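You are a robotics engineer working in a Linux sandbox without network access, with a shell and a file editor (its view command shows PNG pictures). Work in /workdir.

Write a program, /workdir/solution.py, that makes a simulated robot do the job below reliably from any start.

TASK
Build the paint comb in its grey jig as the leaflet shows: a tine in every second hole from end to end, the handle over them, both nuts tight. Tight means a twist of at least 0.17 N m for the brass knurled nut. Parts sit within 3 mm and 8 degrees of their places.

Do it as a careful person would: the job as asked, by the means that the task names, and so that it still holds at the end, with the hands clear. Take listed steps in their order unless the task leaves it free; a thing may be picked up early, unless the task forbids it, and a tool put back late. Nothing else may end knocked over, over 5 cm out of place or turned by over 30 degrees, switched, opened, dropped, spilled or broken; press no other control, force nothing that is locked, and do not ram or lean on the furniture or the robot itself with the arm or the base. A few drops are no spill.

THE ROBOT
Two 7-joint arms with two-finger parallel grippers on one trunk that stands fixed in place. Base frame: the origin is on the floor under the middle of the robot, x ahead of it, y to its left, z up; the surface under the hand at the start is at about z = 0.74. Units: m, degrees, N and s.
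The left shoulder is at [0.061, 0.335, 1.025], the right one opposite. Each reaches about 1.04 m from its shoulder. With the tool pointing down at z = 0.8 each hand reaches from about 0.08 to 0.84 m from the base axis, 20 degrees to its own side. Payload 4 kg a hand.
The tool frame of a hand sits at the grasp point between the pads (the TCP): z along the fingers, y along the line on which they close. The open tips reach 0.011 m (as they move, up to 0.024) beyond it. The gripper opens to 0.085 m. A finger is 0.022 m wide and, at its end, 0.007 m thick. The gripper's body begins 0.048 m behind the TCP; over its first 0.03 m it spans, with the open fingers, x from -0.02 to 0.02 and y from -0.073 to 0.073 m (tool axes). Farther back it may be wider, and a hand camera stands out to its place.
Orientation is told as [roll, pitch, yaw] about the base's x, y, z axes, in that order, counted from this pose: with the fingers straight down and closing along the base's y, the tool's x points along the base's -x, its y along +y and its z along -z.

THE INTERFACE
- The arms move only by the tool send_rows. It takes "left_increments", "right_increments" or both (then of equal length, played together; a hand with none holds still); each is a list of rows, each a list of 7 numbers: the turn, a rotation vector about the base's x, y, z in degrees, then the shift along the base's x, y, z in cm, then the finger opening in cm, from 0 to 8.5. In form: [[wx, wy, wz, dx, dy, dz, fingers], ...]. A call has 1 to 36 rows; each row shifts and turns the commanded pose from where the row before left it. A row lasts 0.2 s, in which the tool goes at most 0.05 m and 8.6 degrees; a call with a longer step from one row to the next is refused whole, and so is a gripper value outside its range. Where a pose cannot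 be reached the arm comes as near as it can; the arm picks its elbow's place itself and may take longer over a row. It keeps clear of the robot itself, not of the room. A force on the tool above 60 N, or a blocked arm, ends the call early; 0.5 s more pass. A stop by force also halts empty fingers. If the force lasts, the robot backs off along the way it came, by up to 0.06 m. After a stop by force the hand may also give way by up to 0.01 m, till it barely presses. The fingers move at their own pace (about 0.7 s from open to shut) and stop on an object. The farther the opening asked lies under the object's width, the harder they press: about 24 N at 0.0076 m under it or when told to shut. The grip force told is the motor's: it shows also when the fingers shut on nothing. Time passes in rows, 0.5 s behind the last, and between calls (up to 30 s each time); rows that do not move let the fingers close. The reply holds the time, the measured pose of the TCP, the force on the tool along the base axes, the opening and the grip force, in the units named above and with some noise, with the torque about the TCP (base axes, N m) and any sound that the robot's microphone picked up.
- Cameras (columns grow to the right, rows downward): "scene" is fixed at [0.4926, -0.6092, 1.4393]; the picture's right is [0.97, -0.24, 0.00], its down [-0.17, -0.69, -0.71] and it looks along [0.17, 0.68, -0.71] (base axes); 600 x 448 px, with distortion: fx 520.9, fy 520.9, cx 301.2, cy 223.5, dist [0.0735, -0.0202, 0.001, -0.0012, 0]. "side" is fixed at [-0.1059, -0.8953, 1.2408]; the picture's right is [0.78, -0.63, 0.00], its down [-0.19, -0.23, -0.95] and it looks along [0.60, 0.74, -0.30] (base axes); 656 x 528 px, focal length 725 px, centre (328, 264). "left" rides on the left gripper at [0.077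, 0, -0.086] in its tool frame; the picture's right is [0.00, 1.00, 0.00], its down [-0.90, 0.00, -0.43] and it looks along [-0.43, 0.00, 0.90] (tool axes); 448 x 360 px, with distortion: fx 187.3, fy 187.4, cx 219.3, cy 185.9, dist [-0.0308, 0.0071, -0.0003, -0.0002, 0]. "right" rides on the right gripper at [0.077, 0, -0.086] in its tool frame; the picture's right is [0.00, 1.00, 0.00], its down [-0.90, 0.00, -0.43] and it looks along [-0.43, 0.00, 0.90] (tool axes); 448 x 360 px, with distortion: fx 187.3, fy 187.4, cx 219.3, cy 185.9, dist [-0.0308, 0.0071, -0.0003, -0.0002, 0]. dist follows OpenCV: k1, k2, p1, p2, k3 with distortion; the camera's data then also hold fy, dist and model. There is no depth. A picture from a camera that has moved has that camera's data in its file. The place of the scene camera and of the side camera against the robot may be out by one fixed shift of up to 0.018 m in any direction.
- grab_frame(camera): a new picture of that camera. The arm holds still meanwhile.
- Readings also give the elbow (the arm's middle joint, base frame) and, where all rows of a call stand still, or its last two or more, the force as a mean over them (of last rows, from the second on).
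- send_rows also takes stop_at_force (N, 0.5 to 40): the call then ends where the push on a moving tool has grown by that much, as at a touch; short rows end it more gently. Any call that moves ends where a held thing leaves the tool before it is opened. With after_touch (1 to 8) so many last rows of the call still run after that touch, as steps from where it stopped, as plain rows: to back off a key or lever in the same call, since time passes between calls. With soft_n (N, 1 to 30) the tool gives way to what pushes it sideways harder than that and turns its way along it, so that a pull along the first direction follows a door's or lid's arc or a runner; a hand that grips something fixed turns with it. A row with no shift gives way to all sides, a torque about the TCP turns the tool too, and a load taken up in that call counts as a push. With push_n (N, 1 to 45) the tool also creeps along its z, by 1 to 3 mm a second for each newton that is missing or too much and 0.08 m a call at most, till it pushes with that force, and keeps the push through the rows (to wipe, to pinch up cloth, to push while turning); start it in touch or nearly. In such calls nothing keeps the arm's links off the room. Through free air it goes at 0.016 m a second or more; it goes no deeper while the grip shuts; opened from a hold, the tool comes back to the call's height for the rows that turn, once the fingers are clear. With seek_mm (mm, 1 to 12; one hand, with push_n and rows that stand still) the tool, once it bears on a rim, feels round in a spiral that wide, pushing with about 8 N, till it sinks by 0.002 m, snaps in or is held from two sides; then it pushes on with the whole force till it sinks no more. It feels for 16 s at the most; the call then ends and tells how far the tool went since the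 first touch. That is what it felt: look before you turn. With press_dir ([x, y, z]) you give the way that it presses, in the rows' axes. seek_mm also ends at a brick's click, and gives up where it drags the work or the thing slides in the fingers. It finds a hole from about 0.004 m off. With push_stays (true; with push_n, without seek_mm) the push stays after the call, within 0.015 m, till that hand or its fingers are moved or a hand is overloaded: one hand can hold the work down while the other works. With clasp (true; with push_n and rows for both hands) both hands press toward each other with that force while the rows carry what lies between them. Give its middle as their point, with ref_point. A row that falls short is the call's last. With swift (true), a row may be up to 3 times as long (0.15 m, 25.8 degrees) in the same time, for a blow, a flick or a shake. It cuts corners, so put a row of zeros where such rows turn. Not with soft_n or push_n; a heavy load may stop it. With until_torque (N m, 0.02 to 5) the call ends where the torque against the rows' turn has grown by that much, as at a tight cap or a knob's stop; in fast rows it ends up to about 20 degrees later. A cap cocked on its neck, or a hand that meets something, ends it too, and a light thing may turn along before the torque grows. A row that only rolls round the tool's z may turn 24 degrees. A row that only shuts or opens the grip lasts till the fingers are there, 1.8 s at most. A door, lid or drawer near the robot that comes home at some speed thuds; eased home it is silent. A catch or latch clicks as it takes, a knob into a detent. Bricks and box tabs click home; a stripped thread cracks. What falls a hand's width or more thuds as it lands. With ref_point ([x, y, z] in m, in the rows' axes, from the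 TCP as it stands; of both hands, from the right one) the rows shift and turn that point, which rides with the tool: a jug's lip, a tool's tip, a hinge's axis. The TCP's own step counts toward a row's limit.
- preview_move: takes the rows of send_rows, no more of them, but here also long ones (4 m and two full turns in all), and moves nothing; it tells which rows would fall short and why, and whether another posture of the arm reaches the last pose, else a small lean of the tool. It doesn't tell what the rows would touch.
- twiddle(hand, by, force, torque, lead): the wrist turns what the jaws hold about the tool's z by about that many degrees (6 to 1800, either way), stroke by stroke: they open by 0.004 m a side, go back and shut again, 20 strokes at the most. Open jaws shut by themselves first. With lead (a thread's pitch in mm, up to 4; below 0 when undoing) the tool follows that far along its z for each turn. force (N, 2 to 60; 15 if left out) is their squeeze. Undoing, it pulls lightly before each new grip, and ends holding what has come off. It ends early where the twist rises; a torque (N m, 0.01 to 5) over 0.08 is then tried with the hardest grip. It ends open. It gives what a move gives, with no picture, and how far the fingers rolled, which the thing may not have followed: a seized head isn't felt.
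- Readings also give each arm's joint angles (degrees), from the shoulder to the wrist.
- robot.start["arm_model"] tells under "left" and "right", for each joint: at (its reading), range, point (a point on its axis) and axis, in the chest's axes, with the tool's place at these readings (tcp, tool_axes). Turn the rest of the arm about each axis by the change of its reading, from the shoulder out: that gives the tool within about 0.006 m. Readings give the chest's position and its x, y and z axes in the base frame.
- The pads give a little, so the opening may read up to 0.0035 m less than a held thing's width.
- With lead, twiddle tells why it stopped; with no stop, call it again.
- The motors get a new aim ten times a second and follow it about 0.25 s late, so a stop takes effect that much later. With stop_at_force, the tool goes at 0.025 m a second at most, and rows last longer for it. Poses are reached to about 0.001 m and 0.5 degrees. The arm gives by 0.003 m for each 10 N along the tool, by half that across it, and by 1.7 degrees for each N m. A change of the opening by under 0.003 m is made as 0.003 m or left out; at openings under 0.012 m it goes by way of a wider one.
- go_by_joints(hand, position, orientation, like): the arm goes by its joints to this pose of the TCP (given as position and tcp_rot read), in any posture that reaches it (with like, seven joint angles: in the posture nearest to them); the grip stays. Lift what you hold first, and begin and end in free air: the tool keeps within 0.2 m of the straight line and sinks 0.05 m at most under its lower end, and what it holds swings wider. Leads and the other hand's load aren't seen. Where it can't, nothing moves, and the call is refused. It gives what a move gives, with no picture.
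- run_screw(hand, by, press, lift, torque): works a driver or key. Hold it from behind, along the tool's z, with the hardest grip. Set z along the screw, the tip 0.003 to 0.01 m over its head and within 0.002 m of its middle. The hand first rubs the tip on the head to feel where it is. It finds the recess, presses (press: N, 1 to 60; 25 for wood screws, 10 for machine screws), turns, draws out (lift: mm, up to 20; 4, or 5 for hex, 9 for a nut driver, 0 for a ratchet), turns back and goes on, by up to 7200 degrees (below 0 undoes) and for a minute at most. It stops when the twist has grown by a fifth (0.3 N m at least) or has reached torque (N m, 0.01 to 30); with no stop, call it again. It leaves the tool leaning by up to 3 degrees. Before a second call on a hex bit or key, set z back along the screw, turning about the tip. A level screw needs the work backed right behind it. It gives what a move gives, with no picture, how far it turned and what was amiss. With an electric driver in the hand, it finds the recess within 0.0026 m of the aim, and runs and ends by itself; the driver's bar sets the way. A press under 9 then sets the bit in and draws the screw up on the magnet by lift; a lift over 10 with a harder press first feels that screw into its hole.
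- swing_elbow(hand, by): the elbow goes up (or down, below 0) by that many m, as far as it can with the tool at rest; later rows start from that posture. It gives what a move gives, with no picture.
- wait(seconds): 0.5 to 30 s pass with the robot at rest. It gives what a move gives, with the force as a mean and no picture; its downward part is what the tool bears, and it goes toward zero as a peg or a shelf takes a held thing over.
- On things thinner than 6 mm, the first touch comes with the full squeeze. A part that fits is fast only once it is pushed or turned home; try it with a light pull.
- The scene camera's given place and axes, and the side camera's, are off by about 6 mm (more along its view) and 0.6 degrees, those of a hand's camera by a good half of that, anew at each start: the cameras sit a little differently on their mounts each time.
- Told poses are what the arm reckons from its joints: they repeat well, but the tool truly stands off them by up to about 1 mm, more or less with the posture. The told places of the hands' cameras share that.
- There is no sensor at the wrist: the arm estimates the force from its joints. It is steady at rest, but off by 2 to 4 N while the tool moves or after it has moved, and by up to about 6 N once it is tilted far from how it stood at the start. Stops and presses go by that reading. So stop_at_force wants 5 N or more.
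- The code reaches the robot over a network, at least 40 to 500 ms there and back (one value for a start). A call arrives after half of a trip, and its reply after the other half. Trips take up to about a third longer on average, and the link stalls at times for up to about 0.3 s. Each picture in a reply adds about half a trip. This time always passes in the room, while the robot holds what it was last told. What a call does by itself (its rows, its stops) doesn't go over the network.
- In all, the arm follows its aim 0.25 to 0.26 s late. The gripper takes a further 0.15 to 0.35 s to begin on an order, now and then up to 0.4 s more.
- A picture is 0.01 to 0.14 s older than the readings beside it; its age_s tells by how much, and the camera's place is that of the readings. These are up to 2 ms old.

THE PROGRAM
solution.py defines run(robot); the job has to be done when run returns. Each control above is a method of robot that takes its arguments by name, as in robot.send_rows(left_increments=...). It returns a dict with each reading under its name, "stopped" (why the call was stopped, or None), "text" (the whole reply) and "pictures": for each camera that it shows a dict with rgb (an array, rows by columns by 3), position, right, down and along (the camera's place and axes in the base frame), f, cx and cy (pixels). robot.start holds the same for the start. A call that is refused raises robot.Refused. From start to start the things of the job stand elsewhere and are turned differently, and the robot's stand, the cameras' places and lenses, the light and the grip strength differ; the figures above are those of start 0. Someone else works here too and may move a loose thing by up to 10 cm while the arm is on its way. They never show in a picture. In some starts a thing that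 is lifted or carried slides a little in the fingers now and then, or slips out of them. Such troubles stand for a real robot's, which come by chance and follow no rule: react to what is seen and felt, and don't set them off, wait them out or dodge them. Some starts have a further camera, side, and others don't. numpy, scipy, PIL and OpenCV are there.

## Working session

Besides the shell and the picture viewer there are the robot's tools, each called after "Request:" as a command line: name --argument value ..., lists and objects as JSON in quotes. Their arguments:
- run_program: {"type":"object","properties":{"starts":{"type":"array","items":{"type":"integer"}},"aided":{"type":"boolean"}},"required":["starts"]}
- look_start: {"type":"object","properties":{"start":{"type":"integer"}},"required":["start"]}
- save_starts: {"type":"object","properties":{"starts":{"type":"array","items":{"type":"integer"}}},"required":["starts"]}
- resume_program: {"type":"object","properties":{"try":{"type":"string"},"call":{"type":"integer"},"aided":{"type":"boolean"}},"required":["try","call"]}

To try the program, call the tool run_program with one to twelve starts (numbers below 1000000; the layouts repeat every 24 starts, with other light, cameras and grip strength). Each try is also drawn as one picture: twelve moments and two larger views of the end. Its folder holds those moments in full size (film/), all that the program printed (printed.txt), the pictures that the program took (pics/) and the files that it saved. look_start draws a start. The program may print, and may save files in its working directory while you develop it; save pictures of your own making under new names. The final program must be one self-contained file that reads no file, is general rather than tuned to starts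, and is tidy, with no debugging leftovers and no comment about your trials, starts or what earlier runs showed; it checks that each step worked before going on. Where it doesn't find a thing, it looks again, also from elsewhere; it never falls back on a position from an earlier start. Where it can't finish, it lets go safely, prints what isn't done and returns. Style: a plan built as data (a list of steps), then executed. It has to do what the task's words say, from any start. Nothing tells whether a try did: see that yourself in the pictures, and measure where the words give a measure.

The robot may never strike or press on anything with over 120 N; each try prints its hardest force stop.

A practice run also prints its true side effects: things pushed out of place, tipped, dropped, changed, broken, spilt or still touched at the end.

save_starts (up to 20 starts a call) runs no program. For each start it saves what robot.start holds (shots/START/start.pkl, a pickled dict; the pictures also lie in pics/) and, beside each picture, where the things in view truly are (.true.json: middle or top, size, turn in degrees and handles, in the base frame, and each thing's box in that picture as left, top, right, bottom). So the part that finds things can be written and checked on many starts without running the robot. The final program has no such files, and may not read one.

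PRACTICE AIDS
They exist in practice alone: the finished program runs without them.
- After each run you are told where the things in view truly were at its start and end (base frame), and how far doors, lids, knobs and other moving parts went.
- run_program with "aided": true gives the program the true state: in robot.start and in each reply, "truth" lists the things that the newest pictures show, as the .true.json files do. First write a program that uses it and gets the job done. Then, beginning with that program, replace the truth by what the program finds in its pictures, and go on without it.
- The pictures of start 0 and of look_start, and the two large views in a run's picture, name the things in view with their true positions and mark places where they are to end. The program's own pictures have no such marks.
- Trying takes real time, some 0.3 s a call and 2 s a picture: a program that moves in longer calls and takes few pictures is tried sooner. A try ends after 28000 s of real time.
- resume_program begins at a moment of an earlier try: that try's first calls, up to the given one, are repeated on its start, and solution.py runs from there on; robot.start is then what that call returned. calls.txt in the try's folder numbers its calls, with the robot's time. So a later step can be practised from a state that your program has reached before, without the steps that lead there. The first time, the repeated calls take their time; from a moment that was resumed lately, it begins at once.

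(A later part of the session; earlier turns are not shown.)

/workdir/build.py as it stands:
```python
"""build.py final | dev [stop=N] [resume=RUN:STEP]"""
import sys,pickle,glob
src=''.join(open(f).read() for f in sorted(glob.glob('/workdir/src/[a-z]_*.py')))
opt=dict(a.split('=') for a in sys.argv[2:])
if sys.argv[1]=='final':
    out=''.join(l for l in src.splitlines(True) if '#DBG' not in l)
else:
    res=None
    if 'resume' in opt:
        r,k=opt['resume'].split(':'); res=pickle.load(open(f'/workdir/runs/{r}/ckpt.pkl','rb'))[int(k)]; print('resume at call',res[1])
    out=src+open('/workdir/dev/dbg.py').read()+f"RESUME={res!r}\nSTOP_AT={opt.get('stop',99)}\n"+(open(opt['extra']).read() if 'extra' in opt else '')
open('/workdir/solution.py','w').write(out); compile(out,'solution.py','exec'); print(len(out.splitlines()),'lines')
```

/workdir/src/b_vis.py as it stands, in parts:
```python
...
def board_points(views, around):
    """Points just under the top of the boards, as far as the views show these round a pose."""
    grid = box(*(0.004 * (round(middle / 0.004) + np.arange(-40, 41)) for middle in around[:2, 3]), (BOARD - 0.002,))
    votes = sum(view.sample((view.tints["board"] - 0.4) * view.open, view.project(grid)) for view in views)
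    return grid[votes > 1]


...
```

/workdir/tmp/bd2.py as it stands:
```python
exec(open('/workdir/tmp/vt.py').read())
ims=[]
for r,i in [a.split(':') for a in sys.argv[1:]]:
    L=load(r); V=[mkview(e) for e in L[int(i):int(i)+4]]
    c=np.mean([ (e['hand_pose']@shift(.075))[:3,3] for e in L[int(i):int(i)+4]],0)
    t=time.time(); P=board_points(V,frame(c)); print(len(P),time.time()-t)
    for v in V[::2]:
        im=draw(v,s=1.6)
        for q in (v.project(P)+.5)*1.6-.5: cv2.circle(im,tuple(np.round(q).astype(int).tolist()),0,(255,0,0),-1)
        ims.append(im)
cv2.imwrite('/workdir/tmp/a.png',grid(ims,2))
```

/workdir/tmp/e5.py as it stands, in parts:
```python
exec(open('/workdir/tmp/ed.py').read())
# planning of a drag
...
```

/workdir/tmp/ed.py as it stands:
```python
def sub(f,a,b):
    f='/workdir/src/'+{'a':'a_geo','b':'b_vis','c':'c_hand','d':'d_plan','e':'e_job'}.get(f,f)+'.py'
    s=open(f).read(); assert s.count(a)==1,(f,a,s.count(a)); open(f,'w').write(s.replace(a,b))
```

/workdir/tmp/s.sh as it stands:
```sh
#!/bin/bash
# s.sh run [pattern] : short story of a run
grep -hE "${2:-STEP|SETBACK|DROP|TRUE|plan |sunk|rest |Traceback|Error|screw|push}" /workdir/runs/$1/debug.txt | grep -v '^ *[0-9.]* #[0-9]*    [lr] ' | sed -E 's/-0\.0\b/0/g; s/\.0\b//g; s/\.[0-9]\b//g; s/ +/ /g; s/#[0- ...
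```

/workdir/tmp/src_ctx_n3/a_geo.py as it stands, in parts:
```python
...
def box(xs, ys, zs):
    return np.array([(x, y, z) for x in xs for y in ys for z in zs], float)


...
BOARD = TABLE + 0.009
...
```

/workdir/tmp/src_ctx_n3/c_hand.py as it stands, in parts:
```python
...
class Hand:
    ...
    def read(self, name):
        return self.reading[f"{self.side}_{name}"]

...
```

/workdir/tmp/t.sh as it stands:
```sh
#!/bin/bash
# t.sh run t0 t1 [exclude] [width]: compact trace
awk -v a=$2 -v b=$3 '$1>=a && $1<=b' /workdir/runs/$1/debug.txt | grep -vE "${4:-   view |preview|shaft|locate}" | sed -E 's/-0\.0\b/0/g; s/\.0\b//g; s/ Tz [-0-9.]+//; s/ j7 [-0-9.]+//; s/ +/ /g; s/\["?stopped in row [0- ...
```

```bash
cd /workdir; tmp/t.sh 044_start487 240 400 "   view |preview|shaft|locate|stock" 190 | grep -v " [lr] [0-9][0-9] (" | head -56
```

```text
 254 #143 plan tine (711.6 -83.6 746.3|-25 84.5 0) relay 135.9 (right, (707.6 -83.8 770.1|-70 -20 0), (0, 0, 0.0055))
 262.1 #145 sighted tine (711.9 -83.8 746.3|-94.2 74.8 68.5) 1 off (0.2 0.1 0.1|0 0 0)
 264.1 #146 r 4 (712.1 -93.8 804.1|-69.9 -19.9 0.1) e[0.1 1.2 1.1 0.1 0.1 0.1] F [0 0 0] w 0.0273 0.1 
 265.5 #147 r 3 (711.6 -94.8 803.3|-69.9 -19.9 0) e[-0.4 0.2 0.3 0.1 0.1 0] F [0 1 0] w 0.0273 0.1 
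 268.2 #148 r 9 (709.2 -85.7 774.8|-69.9 -19.9 0) e[1.2 -1.7 4.8 0.1 0.1 0] F [1.3, -1, 0.7] w 0.0273 0.1 6 STOP
 269.7 #149 r 2 (709.2 -85.8 774.8|-69.9 -19.9 0) e[1.2 -1.8 4.8 0.1 0.1 0] F [0.9, -1, 0.4] w 0.0273 0.2 6 STOP
 269.7 #150 sighted tine (712.1 -84.1 746.3|-94.2 74.8 68.5) 0.95 off (0.4 0.1 0.1|0 0 0)
 271.8 #151 r 1 (709.7 -86 776.6|-69.9 -19.9 0.1) e[0.7 0 1.6 0.1 0.1 0.1] F [1 -1 1] w 0.0024 0.2 
 273.4 #152 r 1 (708.8 -84.3 774.2|-69.9 -20 0.2) e[-0.2 1.7 -0.8 0.1 0 0.2] F [1 -0 1] w 0.0264 0 
 274.9 #153 r 4 (714.6 -101.7 821.4|-69.8 -19.9 0.1) e[-0.4 0.3 -0.6 0.2 0.1 0.1] F [0 -0 -1] w 0.0268 0 
 274.9 #153 SETBACK put a tine into hole 9 the fingers did not shut on the tine
 289.1 #161 plan tine (712.3 -82.2 746.3|-28 84.5 0) relay 119.1 (right, (706 -77.3 770.1|122 -20 0), (0, 0, 0.0055))
 294.1 #163 sighted tine (711.7 -82.5 746.3|35.1 78 -62.5) 1 off (0 0.7 0|0 0 0)
 296.1 #164 r 4 (699.9 -68.1 803.7|122.4 -20.1 0) e[0.9 -0.1 0.7 0.4 -0.1 0] F [-0 0 0] w 0.0275 0.1 
 297.5 #165 r 3 (699.8 -68.1 803.7|122.4 -20.1 0) e[0.8 -0.1 0.7 0.4 -0.1 0] F [-0 0 0] w 0.0275 0 
 298.8 #166 r 3 (698.4 -67.6 803.9|122.4 -20.1 0) e[-0.6 0.4 0.9 0.4 -0.1 0] F [0, 0.88, 0.72] w 0.0275 0 
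 301.3 #167 r 9 (703.9 -77.6 771.5|122.4 -20.1 0.1) e[-1.1 0.4 1.5 0.4 -0.1 0.1] F [0 1 2] w 0.0273 0.1 6 
 301.3 #168 sighted tine (712 -82 746.3|35.1 78 -62.5) 0.56 off (0.3 -0.6 0.1|0 0 0)
 303.1 #169 r 3 (704.4 -77.3 771.2|122.4 -20.1 0.2) e[-1.6 -0.3 1.2 0.4 -0.1 0.2] F [-0 -0 3] w 0.0275 0.8 
 304.5 #170 r 3 (706.8 -76.8 770.8|122.4 -20 0.1) e[0.8 0.2 0.8 0.4 0 0.1] F [-0 0 1] w 0.0275 0 
 305.8 #171 r 3 (706.3 -76.4 771|122.4 -20.1 0) e[0.3 0.6 1 0.4 -0.1 0] F [0 0 0] w 0.0275 0.1 
 307.2 #172 r 1 (706.7 -74.7 774.5|122.4 -20.1 -0.2) e[0.7 2.3 4.5 0.4 -0.1 -0.2] F [0 1 2] w 0.0029 0 
 308.9 #173 r 1 (706.6 -74.9 774.6|122.4 -20 -0.2) e[0.6 2.1 4.6 0.4 0 -0.2] F [1 1 0] w 0.0268 0.1 
 310.5 #174 r 4 (696.6 -61.1 818.3|122.5 -20.1 0.1) e[-0.4 0.9 1.3 0.5 -0.1 0.1] F [0 0 0] w 0.0268 0 
 310.5 #174 SETBACK put a tine into hole 9 the fingers did not shut on the tine
 312.1 #175 r 4 (686.1 -45.1 874.2|122.5 -20.1 0.1) e[0.1 -1.1 0.2 0 -0.1 0.1] F [1 -0 0] w 0.0268 0 
 326.4 #185 plan tine (721.6 -82 746.3|-7.5 84.5 0) relay 153.6 (right, (712.2 -84.4 770|-142.5 -30 0), (0, 0, 0.0055))
 333.1 #187 sighted tine (722.1 -82.1 746.3|-84.8 66.3 76.2) 1 off (-0.3 0.3 -0.2|0 0 0)
 335.1 #188 r 4 (699.1 -95.4 799.7|-142.8 -30 0.1) e[0.1 -0.4 -0.3 -0.3 0 0.1] F [0 0 -0] w 0.0205 0.1 
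 337.6 #189 r 9 (713.7 -84.6 769.4|-142.8 -30 0.1) e[0.7 -0.6 -0.6 -0.3 0 0.1] F [-0 -0 1] w 0.0205 0.1 6 
 337.6 #190 sighted tine (721.5 -82.9 746.3|-84.8 66.3 76.2) 0.98 off (0.8 0.3 0.5|0 0 0)
 339.4 #191 r 1 (713.6 -84.7 769.9|-142.8 -30 0.1) e[0.6 -0.7 -0.1 -0.3 0 0.1] F [-0 -0 1] w 0.0156 31.6 
 340.7 #192 r 3 (713.1 -85.4 804.9|-142.8 -30 0.1) e[0.1 -1.4 -0.1 -0.3 0 0.1] F [-0 0 0] w 0.0156 31.4 
 345.1 #193 rest (400 108.2 748.1|-90 84.5 0) (406.7 116.2 770.8|143.2 -12.5 16.1)
 347.8 #194 r 9 (407.7 115 770.5|142.8 -12.7 16.2) e[0.7 -1 0.5 -0.2 -0.2 0.2] F [0 0 3] w 0.0156 31.7 6 
 348.8 #195 r 1 (407.5 114.9 771.4|142.8 -12.6 16.1) e[0.5 -1.1 0.4 -0.2 -0.1 0.1] F [0.4, 1, 1.9] w 0.0156 31.3 
 349.9 #196 r 1 (407.6 115.1 771.7|142.8 -12.6 16.1) e[0.6 -0.9 0.7 -0.2 -0.1 0.1] F [0 0 1] w 0.0235 0.1 
 351.4 #197 r 4 (407.9 132.4 817.6|142.8 -12.6 16.1) e[0.9 -0.6 -0.4 -0.2 -0.1 0.1] F [0.8, 0, 0.3] w 0.0235 0 
 351.4 #197 SETBACK put a tine into hole 9 the tine was laid down for a better grip
 353 #198 r 4 (407.5 153.6 873.6|142.8 -12.6 16.1) e[-0.5 0.6 -0.4 -0.2 -0.1 0.1] F [0 1 0] w 0.0235 0.1 
 372.2 #216 plan tine (406.4 107.1 746.3|-89.5 84.5 0) 67.2 (left, (406.3 123.8 767.4|90.5 -50 0), (0, 0, 0.0055))
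 379.9 #218 sighted tine (406.2 106.7 746.3|90.5 -84.5 0) 0.88 off (-0.2 0.2 -0.3|0 0 0)
 381.9 #219 l 4 (404.8 149.3 789.8|90.6 -50 0) e[-1.2 -0.7 -0.2 0.1 0 0] F [-0 0 -0] w 0.0273 0.1 
 383.2 #220 l 3 (406.2 149.2 789.9|90.6 -50 -0.1) e[0.2 -0.8 -0.1 0.1 0 -0.1] F [-0 0 -0] w 0.0273 0.1 
 384.5 #221 l 3 (406.5 150.7 789.7|90.6 -50 -0.1) e[0.5 0.7 -0.3 0.1 0 -0.1] F [-0 0 -0] w 0.0273 0.1 
 387.1 #222 l 9 (406.6 123.5 765.8|90.5 -50 -0.1) e[0.6 0.5 -1.2 0 0 -0.1] F [0, -1.1, 0.4] w 0.0273 0.1 6 
 387.1 #223 sighted tine (405.9 107 746.3|90.5 -84.5 0) 0.9 off (0.2 0.4 0.2|0 0 0)
 389.1 #224 l 1 (406.6 123.5 766|90.6 -50 -0.1) e[0.6 0.5 -1 0.1 0 -0.1] F [-0 -1 0] w 0.0128 28.9 
 390.4 #225 l 3 (405.5 123.3 801.1|90.6 -50 0) e[-0.5 0.3 -0.9 0.1 0 0] F [-0 0 -0] w 0.0128 28.4 
 397.8 #227 held tine (0 0.2 0.2|0 0 0) 0.7 abs (4.6 0.2 -25.2|0 -34.5 0)
```

```bash
cd /workdir; python - <<'E'
exec(open('tmp/ed.py').read())
sub('b',"""    grid = box(*(0.004 * (round(middle / 0.004) + np.arange(-40, 41)) for middle in around[:2, 3]), (BOARD - 0.002,))
""","""    xs, ys = (0.004 * (round(middle / 0.004) + np.arange(-40, 41)) for middle in around[:2, 3])
    grid = box(xs, ys, (BOARD - 0.002,)).reshape(len(xs), len(ys), 3)
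""")
sub('b',"return grid[votes > 1]","return grid[ndimage.binary_dilation(votes > 1)]")
E
python tmp/bd2.py 032_start487:37; python build.py dev
```

```text
1927 0.0038323402404785156
1859 lines
```

Request:
run_program --starts '[720,721,722,723,724,726,729,731,732,733,735,742]'

```text
start 720: the program ran to its end; ended at 830 s after 381 calls; force stops 0; side effects: none; picture: runs/045_start720/film.png
truly, at the start (base frame, m): grey comb jig middle [0.628, 0.05, 0.77], turned -90.0 degrees; drilled comb bar middle [0.578, 0.228, 0.772], turned -173.0 degrees; green-headed tine middle [0.527, -0.183, 0.78], turned -94.0 degrees; green-headed tine middle [0.577, -0.187, 0.78], turned -94.0 degrees; green-headed tine middle [0.627, -0.191, 0.78], turned -94.0 degrees; green-headed tine middle [0.676, -0.195, 0.78], turned -94.0 degrees; green-headed tine middle [0.726, -0.199, 0.78], turned -94.0 degrees; teal comb handle middle [0.678, 0.375, 0.768], turned -156.0 degrees; brass knurled nut middle [0.57, -0.277, 0.754], turned -94.0 degrees; brass knurled nut middle [0.681, -0.244, 0.754], turned 54.0 degrees; comb tine board middle [0.623, -0.236, 0.769], turned -94.0 degrees; comb bar board middle [0.594, 0.316, 0.744], turned -88.0 degrees
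truly, at the end (base frame, m): grey comb jig middle [0.628, 0.05, 0.77], turned -90.0 degrees; drilled comb bar middle [0.628, 0.051, 0.815], turned 90.0 degrees; green-headed tine middle [0.627, 0.016, 0.789], turned -76.0 degrees; green-headed tine middle [0.629, 0.086, 0.789], turned -71.0 degrees; green-headed tine middle [0.628, 0.12, 0.789], turned -27.0 degrees; green-headed tine middle [0.629, 0.051, 0.789], turned -91.0 degrees; green-headed tine middle [0.628, -0.019, 0.789], turned -11.0 degrees; teal comb handle middle [0.627, 0.05, 0.83], turned 90.0 degrees; brass knurled nut middle [0.629, 0.145, 0.832], turned -65.0 degrees; brass knurled nut middle [0.628, -0.043, 0.832], turned 69.0 degrees; comb bar board middle [0.594, 0.316, 0.744], turned -88.0 degrees; comb tine board middle [0.623, -0.236, 0.769], turned -94.0 degrees
set the first nut on its stud: the fingers did not shut on the nut
set the first nut on its stud: the nut slipped out of the fingers
set the second nut on its stud: the nut slipped out of the fingers
The comb is built.

start 721: the program ran to its end; ended at 761 s after 372 calls; force stops 0; side effects: none; picture: runs/045_start721/film.png
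truly, at the start (base frame, m): grey comb jig middle [0.678, 0.15, 0.77], turned -90.0 degrees; drilled comb bar middle [0.661, 0.422, 0.772], turned -13.0 degrees; green-headed tine middle [0.572, -0.101, 0.78], turned -89.0 degrees; green-headed tine middle [0.622, -0.1, 0.78], turned -89.0 degrees; green-headed tine middle [0.672, -0.098, 0.78], turned -89.0 degrees; green-headed tine middle [0.722, -0.097, 0.78], turned -89.0 degrees; green-headed tine middle [0.772, -0.096, 0.78], turned -89.0 degrees; teal comb handle middle [0.615, 0.569, 0.771], turned -176.0 degrees; brass knurled nut middle [0.616, -0.17, 0.754], turned -24.0 degrees; brass knurled nut middle [0.709, -0.06, 0.754], turned 59.0 degrees; comb tine board middle [0.673, -0.143, 0.769], turned -89.0 degrees
truly, at the end (base frame, m): grey comb jig middle [0.678, 0.15, 0.77], turned -90.0 degrees; drilled comb bar middle [0.678, 0.15, 0.815], turned -90.0 degrees; green-headed tine middle [0.678, 0.081, 0.789], turned -115.0 degrees; green-headed tine middle [0.677, 0.15, 0.789], turned -75.0 degrees; green-headed tine middle [0.677, 0.22, 0.789], turned -133.0 degrees; green-headed tine middle [0.678, 0.185, 0.789], turned -102.0 degrees; green-headed tine middle [0.677, 0.116, 0.789], turned -75.0 degrees; teal comb handle middle [0.678, 0.151, 0.83], turned 90.0 degrees; brass knurled nut middle [0.678, 0.056, 0.832], turned -47.0 degrees; brass knurled nut middle [0.677, 0.244, 0.832], turned 109.0 degrees; comb bar board middle [0.622, 0.475, 0.744], turned -78.0 degrees
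set the handle over the tines: the handle slipped out of the fingers
set the first nut on its stud: the nut slipped out of the fingers
set the second nut on its stud: the nut slipped out of the fingers
The comb is built.

start 722: the program ran to its end; ended at 808 s after 409 calls; force stops 0; side effects: none; picture: runs/045_start722/film.png
truly, at the start (base frame, m): grey comb jig middle [0.678, 0.15, 0.77], turned -90.0 degrees; drilled comb bar middle [0.68, 0.403, 0.772], turned -10.0 degrees; green-headed tine middle [0.58, -0.132, 0.78], turned -90.0 degrees; green-headed tine middle [0.63, -0.133, 0.78], turned -90.0 degrees; green-headed tine middle [0.68, -0.133, 0.78], turned -90.0 degrees; green-headed tine middle [0.73, -0.133, 0.78], turned -90.0 degrees; green-headed tine middle [0.78, -0.134, 0.78], turned -90.0 degrees; teal comb handle middle [0.69, 0.54, 0.768], turned 164.0 degrees; brass knurled nut middle [0.629, -0.223, 0.754], turned -90.0 degrees; brass knurled nut middle [0.735, -0.212, 0.754], turned -80.0 degrees; comb tine board middle [0.68, -0.178, 0.769], turned -90.0 degrees; comb bar board middle [0.652, 0.437, 0.744], turned -82.0 degrees
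truly, at the end (base frame, m): grey comb jig middle [0.678, 0.15, 0.77], turned -90.0 degrees; drilled comb bar middle [0.677, 0.151, 0.815], turned -90.0 degrees; green-headed tine middle [0.677, 0.115, 0.789], turned -70.0 degrees; green-headed tine middle [0.677, 0.185, 0.789], turned -135.0 degrees; green-headed tine middle [0.677, 0.22, 0.789], turned -16.0 degrees; green-headed tine middle [0.677, 0.15, 0.789], turned -44.0 degrees; green-headed tine middle [0.677, 0.081, 0.789], turned -15.0 degrees; teal comb handle middle [0.677, 0.15, 0.83], turned 90.0 degrees; brass knurled nut middle [0.678, 0.057, 0.832], turned -89.0 degrees; brass knurled nut middle [0.677, 0.245, 0.832], turned -69.0 degrees; comb bar board middle [0.652, 0.437, 0.744], turned -82.0 degrees
lay the bar in the jig: the bar slipped out of the fingers
lay the bar in the jig: the left arm was stopped: stopped in row 1 (left hand): the held thing left the tool; the commanded pose is now the measured one
put a tine into hole 3: the tine slipped out of the fingers
put a tine into hole 3: the fingers did not shut on the tine
put a tine into hole 3: the tine was laid down for a better grip
The comb is built.

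start 723: the program ran to its end; ended at 801 s after 407 calls; force stops 0; side effects: none; picture: runs/045_start723/film.png
truly, at the start (base frame, m): grey comb jig middle [0.624, 0.044, 0.77], turned -173.0 degrees; drilled comb bar middle [0.611, 0.322, 0.772], turned 168.0 degrees; green-headed tine middle [0.528, -0.155, 0.78], turned -90.0 degrees; green-headed tine middle [0.578, -0.155, 0.78], turned -90.0 degrees; green-headed tine middle [0.628, -0.155, 0.78], turned -90.0 degrees; green-headed tine middle [0.678, -0.155, 0.78], turned -90.0 degrees; green-headed tine middle [0.728, -0.155, 0.78], turned -90.0 degrees; teal comb handle middle [0.569, 0.486, 0.768], turned 46.0 degrees; brass knurled nut middle [0.578, -0.117, 0.754], turned -90.0 degrees; brass knurled nut middle [0.683, -0.212, 0.754], turned 118.0 degrees; comb tine board middle [0.628, -0.2, 0.769], turned -90.0 degrees
truly, at the end (base frame, m): grey comb jig middle [0.624, 0.044, 0.77], turned -173.0 degrees; drilled comb bar middle [0.623, 0.044, 0.815], turned -173.0 degrees; green-headed tine middle [0.693, 0.051, 0.789], turned -15.0 degrees; green-headed tine middle [0.554, 0.036, 0.789], turned -26.0 degrees; green-headed tine middle [0.589, 0.039, 0.789], turned -68.0 degrees; green-headed tine middle [0.623, 0.044, 0.789], turned -70.0 degrees; green-headed tine middle [0.658, 0.047, 0.789], turned 140.0 degrees; teal comb handle middle [0.624, 0.043, 0.83], turned 7.0 degrees; brass knurled nut middle [0.53, 0.033, 0.832], turned 43.0 degrees; brass knurled nut middle [0.717, 0.055, 0.832], turned 74.0 degrees; comb bar board middle [0.595, 0.406, 0.744], turned -87.0 degrees
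set the first nut on its stud: the fingers did not shut on the nut
set the second nut on its stud: the nut slipped out of the fingers
The comb is built.

start 724: the program ran to its end; ended at 915 s after 405 calls; force stops 0; side effects: none; picture: runs/045_start724/film.png
truly, at the start (base frame, m): grey comb jig middle [0.728, 0.1, 0.77], turned -90.0 degrees; drilled comb bar middle [0.736, 0.282, 0.754], turned 180.0 degrees; green-headed tine middle [0.622, -0.172, 0.78], turned -94.0 degrees; green-headed tine middle [0.672, -0.176, 0.78], turned -94.0 degrees; green-headed tine middle [0.722, -0.18, 0.78], turned -94.0 degrees; green-headed tine middle [0.772, -0.183, 0.78], turned -94.0 degrees; green-headed tine middle [0.822, -0.187, 0.78], turned -94.0 degrees; teal comb handle middle [0.682, 0.517, 0.771], turned -39.0 degrees; brass knurled nut middle [0.666, -0.266, 0.754], turned -94.0 degrees; brass knurled nut middle [0.765, -0.273, 0.754], turned -94.0 degrees; comb tine board middle [0.719, -0.224, 0.769], turned -94.0 degrees; comb bar board middle [0.707, 0.443, 0.744], turned -95.0 degrees
truly, at the end (base frame, m): grey comb jig middle [0.728, 0.1, 0.77], turned -90.0 degrees; drilled comb bar middle [0.727, 0.099, 0.815], turned 90.0 degrees; green-headed tine middle [0.728, 0.064, 0.789], turned -110.0 degrees; green-headed tine middle [0.727, 0.135, 0.789], turned -105.0 degrees; green-headed tine middle [0.727, 0.169, 0.789], turned -152.0 degrees; green-headed tine middle [0.727, 0.099, 0.789], turned -87.0 degrees; green-headed tine middle [0.727, 0.029, 0.789], turned -71.0 degrees; teal comb handle middle [0.727, 0.099, 0.83], turned -90.0 degrees; brass knurled nut middle [0.727, 0.193, 0.832], turned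 -71.0 degrees; brass knurled nut middle [0.728, 0.005, 0.832], turned -87.0 degrees; comb bar board middle [0.707, 0.443, 0.744], turned -95.0 degrees
lay the bar in the jig: the bar was laid down for a better grip
The comb is built.

start 726: the program ran to its end; ended at 674 s after 325 calls; force stops 0; side effects: none; picture: runs/045_start726/film.png
truly, at the start (base frame, m): grey comb jig middle [0.629, 0.077, 0.77], turned -148.0 degrees; drilled comb bar middle [0.612, 0.292, 0.772], turned 147.0 degrees; green-headed tine middle [0.528, -0.155, 0.78], turned -90.0 degrees; green-headed tine middle [0.578, -0.155, 0.78], turned -90.0 degrees; green-headed tine middle [0.628, -0.155, 0.78], turned -90.0 degrees; green-headed tine middle [0.678, -0.155, 0.78], turned -90.0 degrees; green-headed tine middle [0.728, -0.155, 0.78], turned -90.0 degrees; teal comb handle middle [0.695, 0.397, 0.768], turned -3.0 degrees; brass knurled nut middle [0.579, -0.108, 0.754], turned -164.0 degrees; brass knurled nut middle [0.678, -0.245, 0.754], turned -90.0 degrees; comb tine board middle [0.628, -0.2, 0.769], turned -90.0 degrees; comb bar board middle [0.605, 0.402, 0.744], turned -93.0 degrees; comb leaflet middle [0.9, 0.093, 0.873], turned -91.0 degrees
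truly, at the end (base frame, m): grey comb jig middle [0.629, 0.077, 0.77], turned -148.0 degrees; drilled comb bar middle [0.628, 0.077, 0.815], turned -149.0 degrees; green-headed tine middle [0.688, 0.113, 0.789], turned -30.0 degrees; green-headed tine middle [0.568, 0.041, 0.789], turned -74.0 degrees; green-headed tine middle [0.598, 0.059, 0.789], turned -69.0 degrees; green-headed tine middle [0.628, 0.077, 0.789], turned -73.0 degrees; green-headed tine middle [0.658, 0.095, 0.789], turned -74.0 degrees; teal comb handle middle [0.629, 0.076, 0.83], turned 31.0 degrees; brass knurled nut middle [0.548, 0.028, 0.832], turned -119.0 degrees; brass knurled nut middle [0.709, 0.126, 0.832], turned -77.0 degrees; comb bar board middle [0.605, 0.402, 0.744], turned -93.0 degrees
The comb is built.

start 729: the program ran to its end; ended at 601 s after 308 calls; force stops 0; side effects: none; picture: runs/045_start729/film.png
truly, at the start (base frame, m): grey comb jig middle [0.678, 0.25, 0.77], turned -90.0 degrees; drilled comb bar middle [0.65, 0.486, 0.772], turned 0.0 degrees; green-headed tine middle [0.578, -0.005, 0.78], turned -90.0 degrees; green-headed tine middle [0.628, -0.005, 0.78], turned -90.0 degrees; green-headed tine middle [0.678, -0.005, 0.78], turned -90.0 degrees; green-headed tine middle [0.728, -0.005, 0.78], turned -90.0 degrees; green-headed tine middle [0.778, -0.005, 0.78], turned -90.0 degrees; teal comb handle middle [0.681, 0.616, 0.771], turned -169.0 degrees; brass knurled nut middle [0.631, -0.077, 0.754], turned -107.0 degrees; brass knurled nut middle [0.728, -0.095, 0.754], turned -90.0 degrees; comb tine board middle [0.678, -0.05, 0.769], turned -90.0 degrees
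truly, at the end (base frame, m): grey comb jig middle [0.678, 0.25, 0.77], turned -90.0 degrees; drilled comb bar middle [0.677, 0.25, 0.815], turned -90.0 degrees; green-headed tine middle [0.677, 0.181, 0.789], turned 136.0 degrees; green-headed tine middle [0.677, 0.251, 0.789], turned -72.0 degrees; green-headed tine middle [0.678, 0.321, 0.789], turned 16.0 degrees; green-headed tine middle [0.677, 0.285, 0.789], turned -36.0 degrees; green-headed tine middle [0.677, 0.216, 0.789], turned -80.0 degrees; teal comb handle middle [0.677, 0.25, 0.83], turned 90.0 degrees; brass knurled nut middle [0.677, 0.344, 0.832], turned -71.0 degrees; brass knurled nut middle [0.677, 0.156, 0.832], turned -100.0 degrees; comb bar board middle [0.65, 0.536, 0.744], turned -90.0 degrees
The comb is built.

start 731: the program ran to its end; ended at 806 s after 328 calls; force stops 0; side effects: none; picture: runs/045_start731/film.png
truly, at the start (base frame, m): grey comb jig middle [0.678, 0.1, 0.77], turned -90.0 degrees; drilled comb bar middle [0.678, 0.377, 0.772], turned 1.0 degrees; green-headed tine middle [0.567, -0.179, 0.78], turned -87.0 degrees; green-headed tine middle [0.617, -0.177, 0.78], turned -87.0 degrees; green-headed tine middle [0.667, -0.174, 0.78], turned -87.0 degrees; green-headed tine middle [0.717, -0.171, 0.78], turned -87.0 degrees; green-headed tine middle [0.767, -0.168, 0.78], turned -87.0 degrees; teal comb handle middle [0.629, 0.48, 0.771], turned 3.0 degrees; brass knurled nut middle [0.616, -0.22, 0.754], turned -162.0 degrees; brass knurled nut middle [0.713, -0.109, 0.754], turned 45.0 degrees; comb tine board middle [0.669, -0.219, 0.769], turned -87.0 degrees; comb bar board middle [0.67, 0.394, 0.744], turned -96.0 degrees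; comb leaflet middle [0.943, 0.1, 0.873], turned -90.0 degrees
truly, at the end (base frame, m): grey comb jig middle [0.678, 0.1, 0.77], turned -90.0 degrees; drilled comb bar middle [0.678, 0.101, 0.815], turned -90.0 degrees; green-headed tine middle [0.678, 0.03, 0.789], turned -105.0 degrees; green-headed tine middle [0.677, 0.066, 0.789], turned -77.0 degrees; green-headed tine middle [0.678, 0.136, 0.789], turned -44.0 degrees; green-headed tine middle [0.677, 0.171, 0.789], turned -133.0 degrees; green-headed tine middle [0.677, 0.1, 0.789], turned -76.0 degrees; teal comb handle middle [0.678, 0.1, 0.83], turned -90.0 degrees; brass knurled nut middle [0.678, 0.007, 0.832], turned 119.0 degrees; brass knurled nut middle [0.677, 0.195, 0.832], turned 58.0 degrees; comb bar board middle [0.67, 0.394, 0.744], turned -96.0 degrees
The comb is built.

start 732: the program ran to its end; ended at 764 s after 374 calls; force stops 0; side effects: none; picture: runs/045_start732/film.png
truly, at the start (base frame, m): grey comb jig middle [0.628, 0.1, 0.77], turned -90.0 degrees; drilled comb bar middle [0.578, 0.334, 0.772], turned 28.0 degrees; green-headed tine middle [0.528, -0.155, 0.78], turned -90.0 degrees; green-headed tine middle [0.578, -0.155, 0.78], turned -90.0 degrees; green-headed tine middle [0.628, -0.155, 0.78], turned -90.0 degrees; green-headed tine middle [0.678, -0.155, 0.78], turned -90.0 degrees; green-headed tine middle [0.728, -0.155, 0.78], turned -90.0 degrees; teal comb handle middle [0.577, 0.521, 0.768], turned -93.0 degrees; brass knurled nut middle [0.584, -0.118, 0.754], turned 169.0 degrees; brass knurled nut middle [0.672, -0.119, 0.754], turned -174.0 degrees; comb tine board middle [0.628, -0.2, 0.769], turned -90.0 degrees
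truly, at the end (base frame, m): grey comb jig middle [0.628, 0.1, 0.77], turned -90.0 degrees; drilled comb bar middle [0.628, 0.1, 0.815], turned -90.0 degrees; green-headed tine middle [0.628, 0.064, 0.789], turned -35.0 degrees; green-headed tine middle [0.628, 0.1, 0.789], turned -73.0 degrees; green-headed tine middle [0.627, 0.17, 0.789], turned -132.0 degrees; green-headed tine middle [0.627, 0.134, 0.789], turned -45.0 degrees; green-headed tine middle [0.628, 0.029, 0.789], turned -44.0 degrees; teal comb handle middle [0.627, 0.099, 0.83], turned 90.0 degrees; brass knurled nut middle [0.627, 0.194, 0.832], turned -141.0 degrees; brass knurled nut middle [0.629, 0.006, 0.832], turned 118.0 degrees; comb bar board middle [0.623, 0.403, 0.744], turned -86.0 degrees
set the handle over the tines: the handle slipped out of the fingers
set the handle over the tines: the handle was laid down for a better grip
The comb is built.

start 733: the program ran to its end; ended at 1053 s after 506 calls; force stops 0; side effects: none; picture: runs/045_start733/film.png
truly, at the start (base frame, m): grey comb jig middle [0.628, 0.05, 0.77], turned -90.0 degrees; drilled comb bar middle [0.567, 0.324, 0.772], turned 9.0 degrees; green-headed tine middle [0.529, -0.191, 0.78], turned -92.0 degrees; green-headed tine middle [0.579, -0.192, 0.78], turned -92.0 degrees; green-headed tine middle [0.629, -0.194, 0.78], turned -92.0 degrees; green-headed tine middle [0.679, -0.196, 0.78], turned -92.0 degrees; green-headed tine middle [0.729, -0.198, 0.78], turned -92.0 degrees; teal comb handle middle [0.622, 0.434, 0.771], turned -13.0 degrees; brass knurled nut middle [0.576, -0.282, 0.754], turned -92.0 degrees; brass knurled nut middle [0.674, -0.246, 0.754], turned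 -113.0 degrees; comb tine board middle [0.627, -0.239, 0.769], turned -92.0 degrees
truly, at the end (base frame, m): grey comb jig middle [0.628, 0.05, 0.77], turned -90.0 degrees; drilled comb bar middle [0.628, 0.051, 0.815], turned -90.0 degrees; green-headed tine middle [0.628, 0.016, 0.789], turned -176.0 degrees; green-headed tine middle [0.627, 0.086, 0.789], turned -45.0 degrees; green-headed tine middle [0.627, 0.121, 0.789], turned -16.0 degrees; green-headed tine middle [0.627, 0.05, 0.789], turned -49.0 degrees; green-headed tine middle [0.628, -0.019, 0.789], turned -17.0 degrees; teal comb handle middle [0.628, 0.051, 0.83], turned -90.0 degrees; brass knurled nut middle [0.628, -0.043, 0.832], turned -143.0 degrees; brass knurled nut middle [0.627, 0.145, 0.832], turned -172.0 degrees; comb bar board middle [0.628, 0.35, 0.744], turned -90.0 degrees; comb tine board middle [0.627, -0.239, 0.769], turned -92.0 degrees
set the second nut on its stud: the nut slipped out of the fingers
set the second nut on its stud: the nut slipped out of the fingers
set the second nut on its stud: the nut had to be drawn into the open
set the second nut on its stud: the nut is not seen in its seat
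set the second nut on its stud: the nut was laid down for a better grip
set the second nut on its stud: the nut was laid down for a better grip
set the second nut on its stud: the nut was laid down for a better grip
The comb is built.

start 735: the program ran to its end; ended at 685 s after 326 calls; force stops 0; side effects: none; picture: runs/045_start735/film.png
truly, at the start (base frame, m): grey comb jig middle [0.678, 0.15, 0.77], turned -90.0 degrees; drilled comb bar middle [0.675, 0.554, 0.772], turned -25.0 degrees; green-headed tine middle [0.569, -0.092, 0.78], turned -87.0 degrees; green-headed tine middle [0.619, -0.089, 0.78], turned -87.0 degrees; green-headed tine middle [0.669, -0.087, 0.78], turned -87.0 degrees; green-headed tine middle [0.718, -0.085, 0.78], turned -87.0 degrees; green-headed tine middle [0.768, -0.082, 0.78], turned -87.0 degrees; teal comb handle middle [0.63, 0.394, 0.771], turned 9.0 degrees; brass knurled nut middle [0.623, -0.179, 0.754], turned -87.0 degrees; brass knurled nut middle [0.723, -0.175, 0.754], turned -87.0 degrees; comb tine board middle [0.671, -0.132, 0.769], turned -87.0 degrees; comb bar board middle [0.63, 0.457, 0.744], turned -104.0 degrees
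truly, at the end (base frame, m): grey comb jig middle [0.678, 0.15, 0.77], turned -90.0 degrees; drilled comb bar middle [0.678, 0.15, 0.815], turned -90.0 degrees; green-headed tine middle [0.678, 0.08, 0.789], turned -11.0 degrees; green-headed tine middle [0.677, 0.149, 0.789], turned -61.0 degrees; green-headed tine middle [0.677, 0.22, 0.789], turned -100.0 degrees; green-headed tine middle [0.677, 0.185, 0.789], turned 40.0 degrees; green-headed tine middle [0.678, 0.115, 0.789], turned -51.0 degrees; teal comb handle middle [0.678, 0.149, 0.83], turned -90.0 degrees; brass knurled nut middle [0.678, 0.056, 0.832], turned -89.0 degrees; brass knurled nut middle [0.677, 0.244, 0.832], turned -84.0 degrees; comb bar board middle [0.63, 0.457, 0.744], turned -104.0 degrees
The comb is built.

start 742: the program ran to its end; ended at 722 s after 361 calls; force stops 0; side effects: none; picture: runs/045_start742/film.png
truly, at the start (base frame, m): grey comb jig middle [0.674, 0.17, 0.77], turned 165.0 degrees; drilled comb bar middle [0.676, 0.446, 0.772], turned -9.0 degrees; green-headed tine middle [0.573, -0.041, 0.78], turned -92.0 degrees; green-headed tine middle [0.623, -0.043, 0.78], turned -92.0 degrees; green-headed tine middle [0.673, -0.044, 0.78], turned -92.0 degrees; green-headed tine middle [0.723, -0.046, 0.78], turned -92.0 degrees; green-headed tine middle [0.773, -0.047, 0.78], turned -92.0 degrees; teal comb handle middle [0.643, 0.632, 0.768], turned 71.0 degrees; brass knurled nut middle [0.621, -0.133, 0.754], turned -92.0 degrees; brass knurled nut middle [0.721, -0.136, 0.754], turned -92.0 degrees; comb tine board middle [0.672, -0.089, 0.769], turned -92.0 degrees
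truly, at the end (base frame, m): grey comb jig middle [0.674, 0.17, 0.77], turned 165.0 degrees; drilled comb bar middle [0.675, 0.17, 0.815], turned -16.0 degrees; green-headed tine middle [0.742, 0.151, 0.789], turned -96.0 degrees; green-headed tine middle [0.607, 0.188, 0.789], turned -87.0 degrees; green-headed tine middle [0.641, 0.179, 0.789], turned -91.0 degrees; green-headed tine middle [0.674, 0.17, 0.789], turned -101.0 degrees; green-headed tine middle [0.709, 0.16, 0.789], turned -82.0 degrees; teal comb handle middle [0.675, 0.17, 0.83], turned -16.0 degrees; brass knurled nut middle [0.584, 0.195, 0.832], turned -94.0 degrees; brass knurled nut middle [0.765, 0.145, 0.832], turned -81.0 degrees; comb bar board middle [0.65, 0.548, 0.744], turned -82.0 degrees
The comb is built.
```

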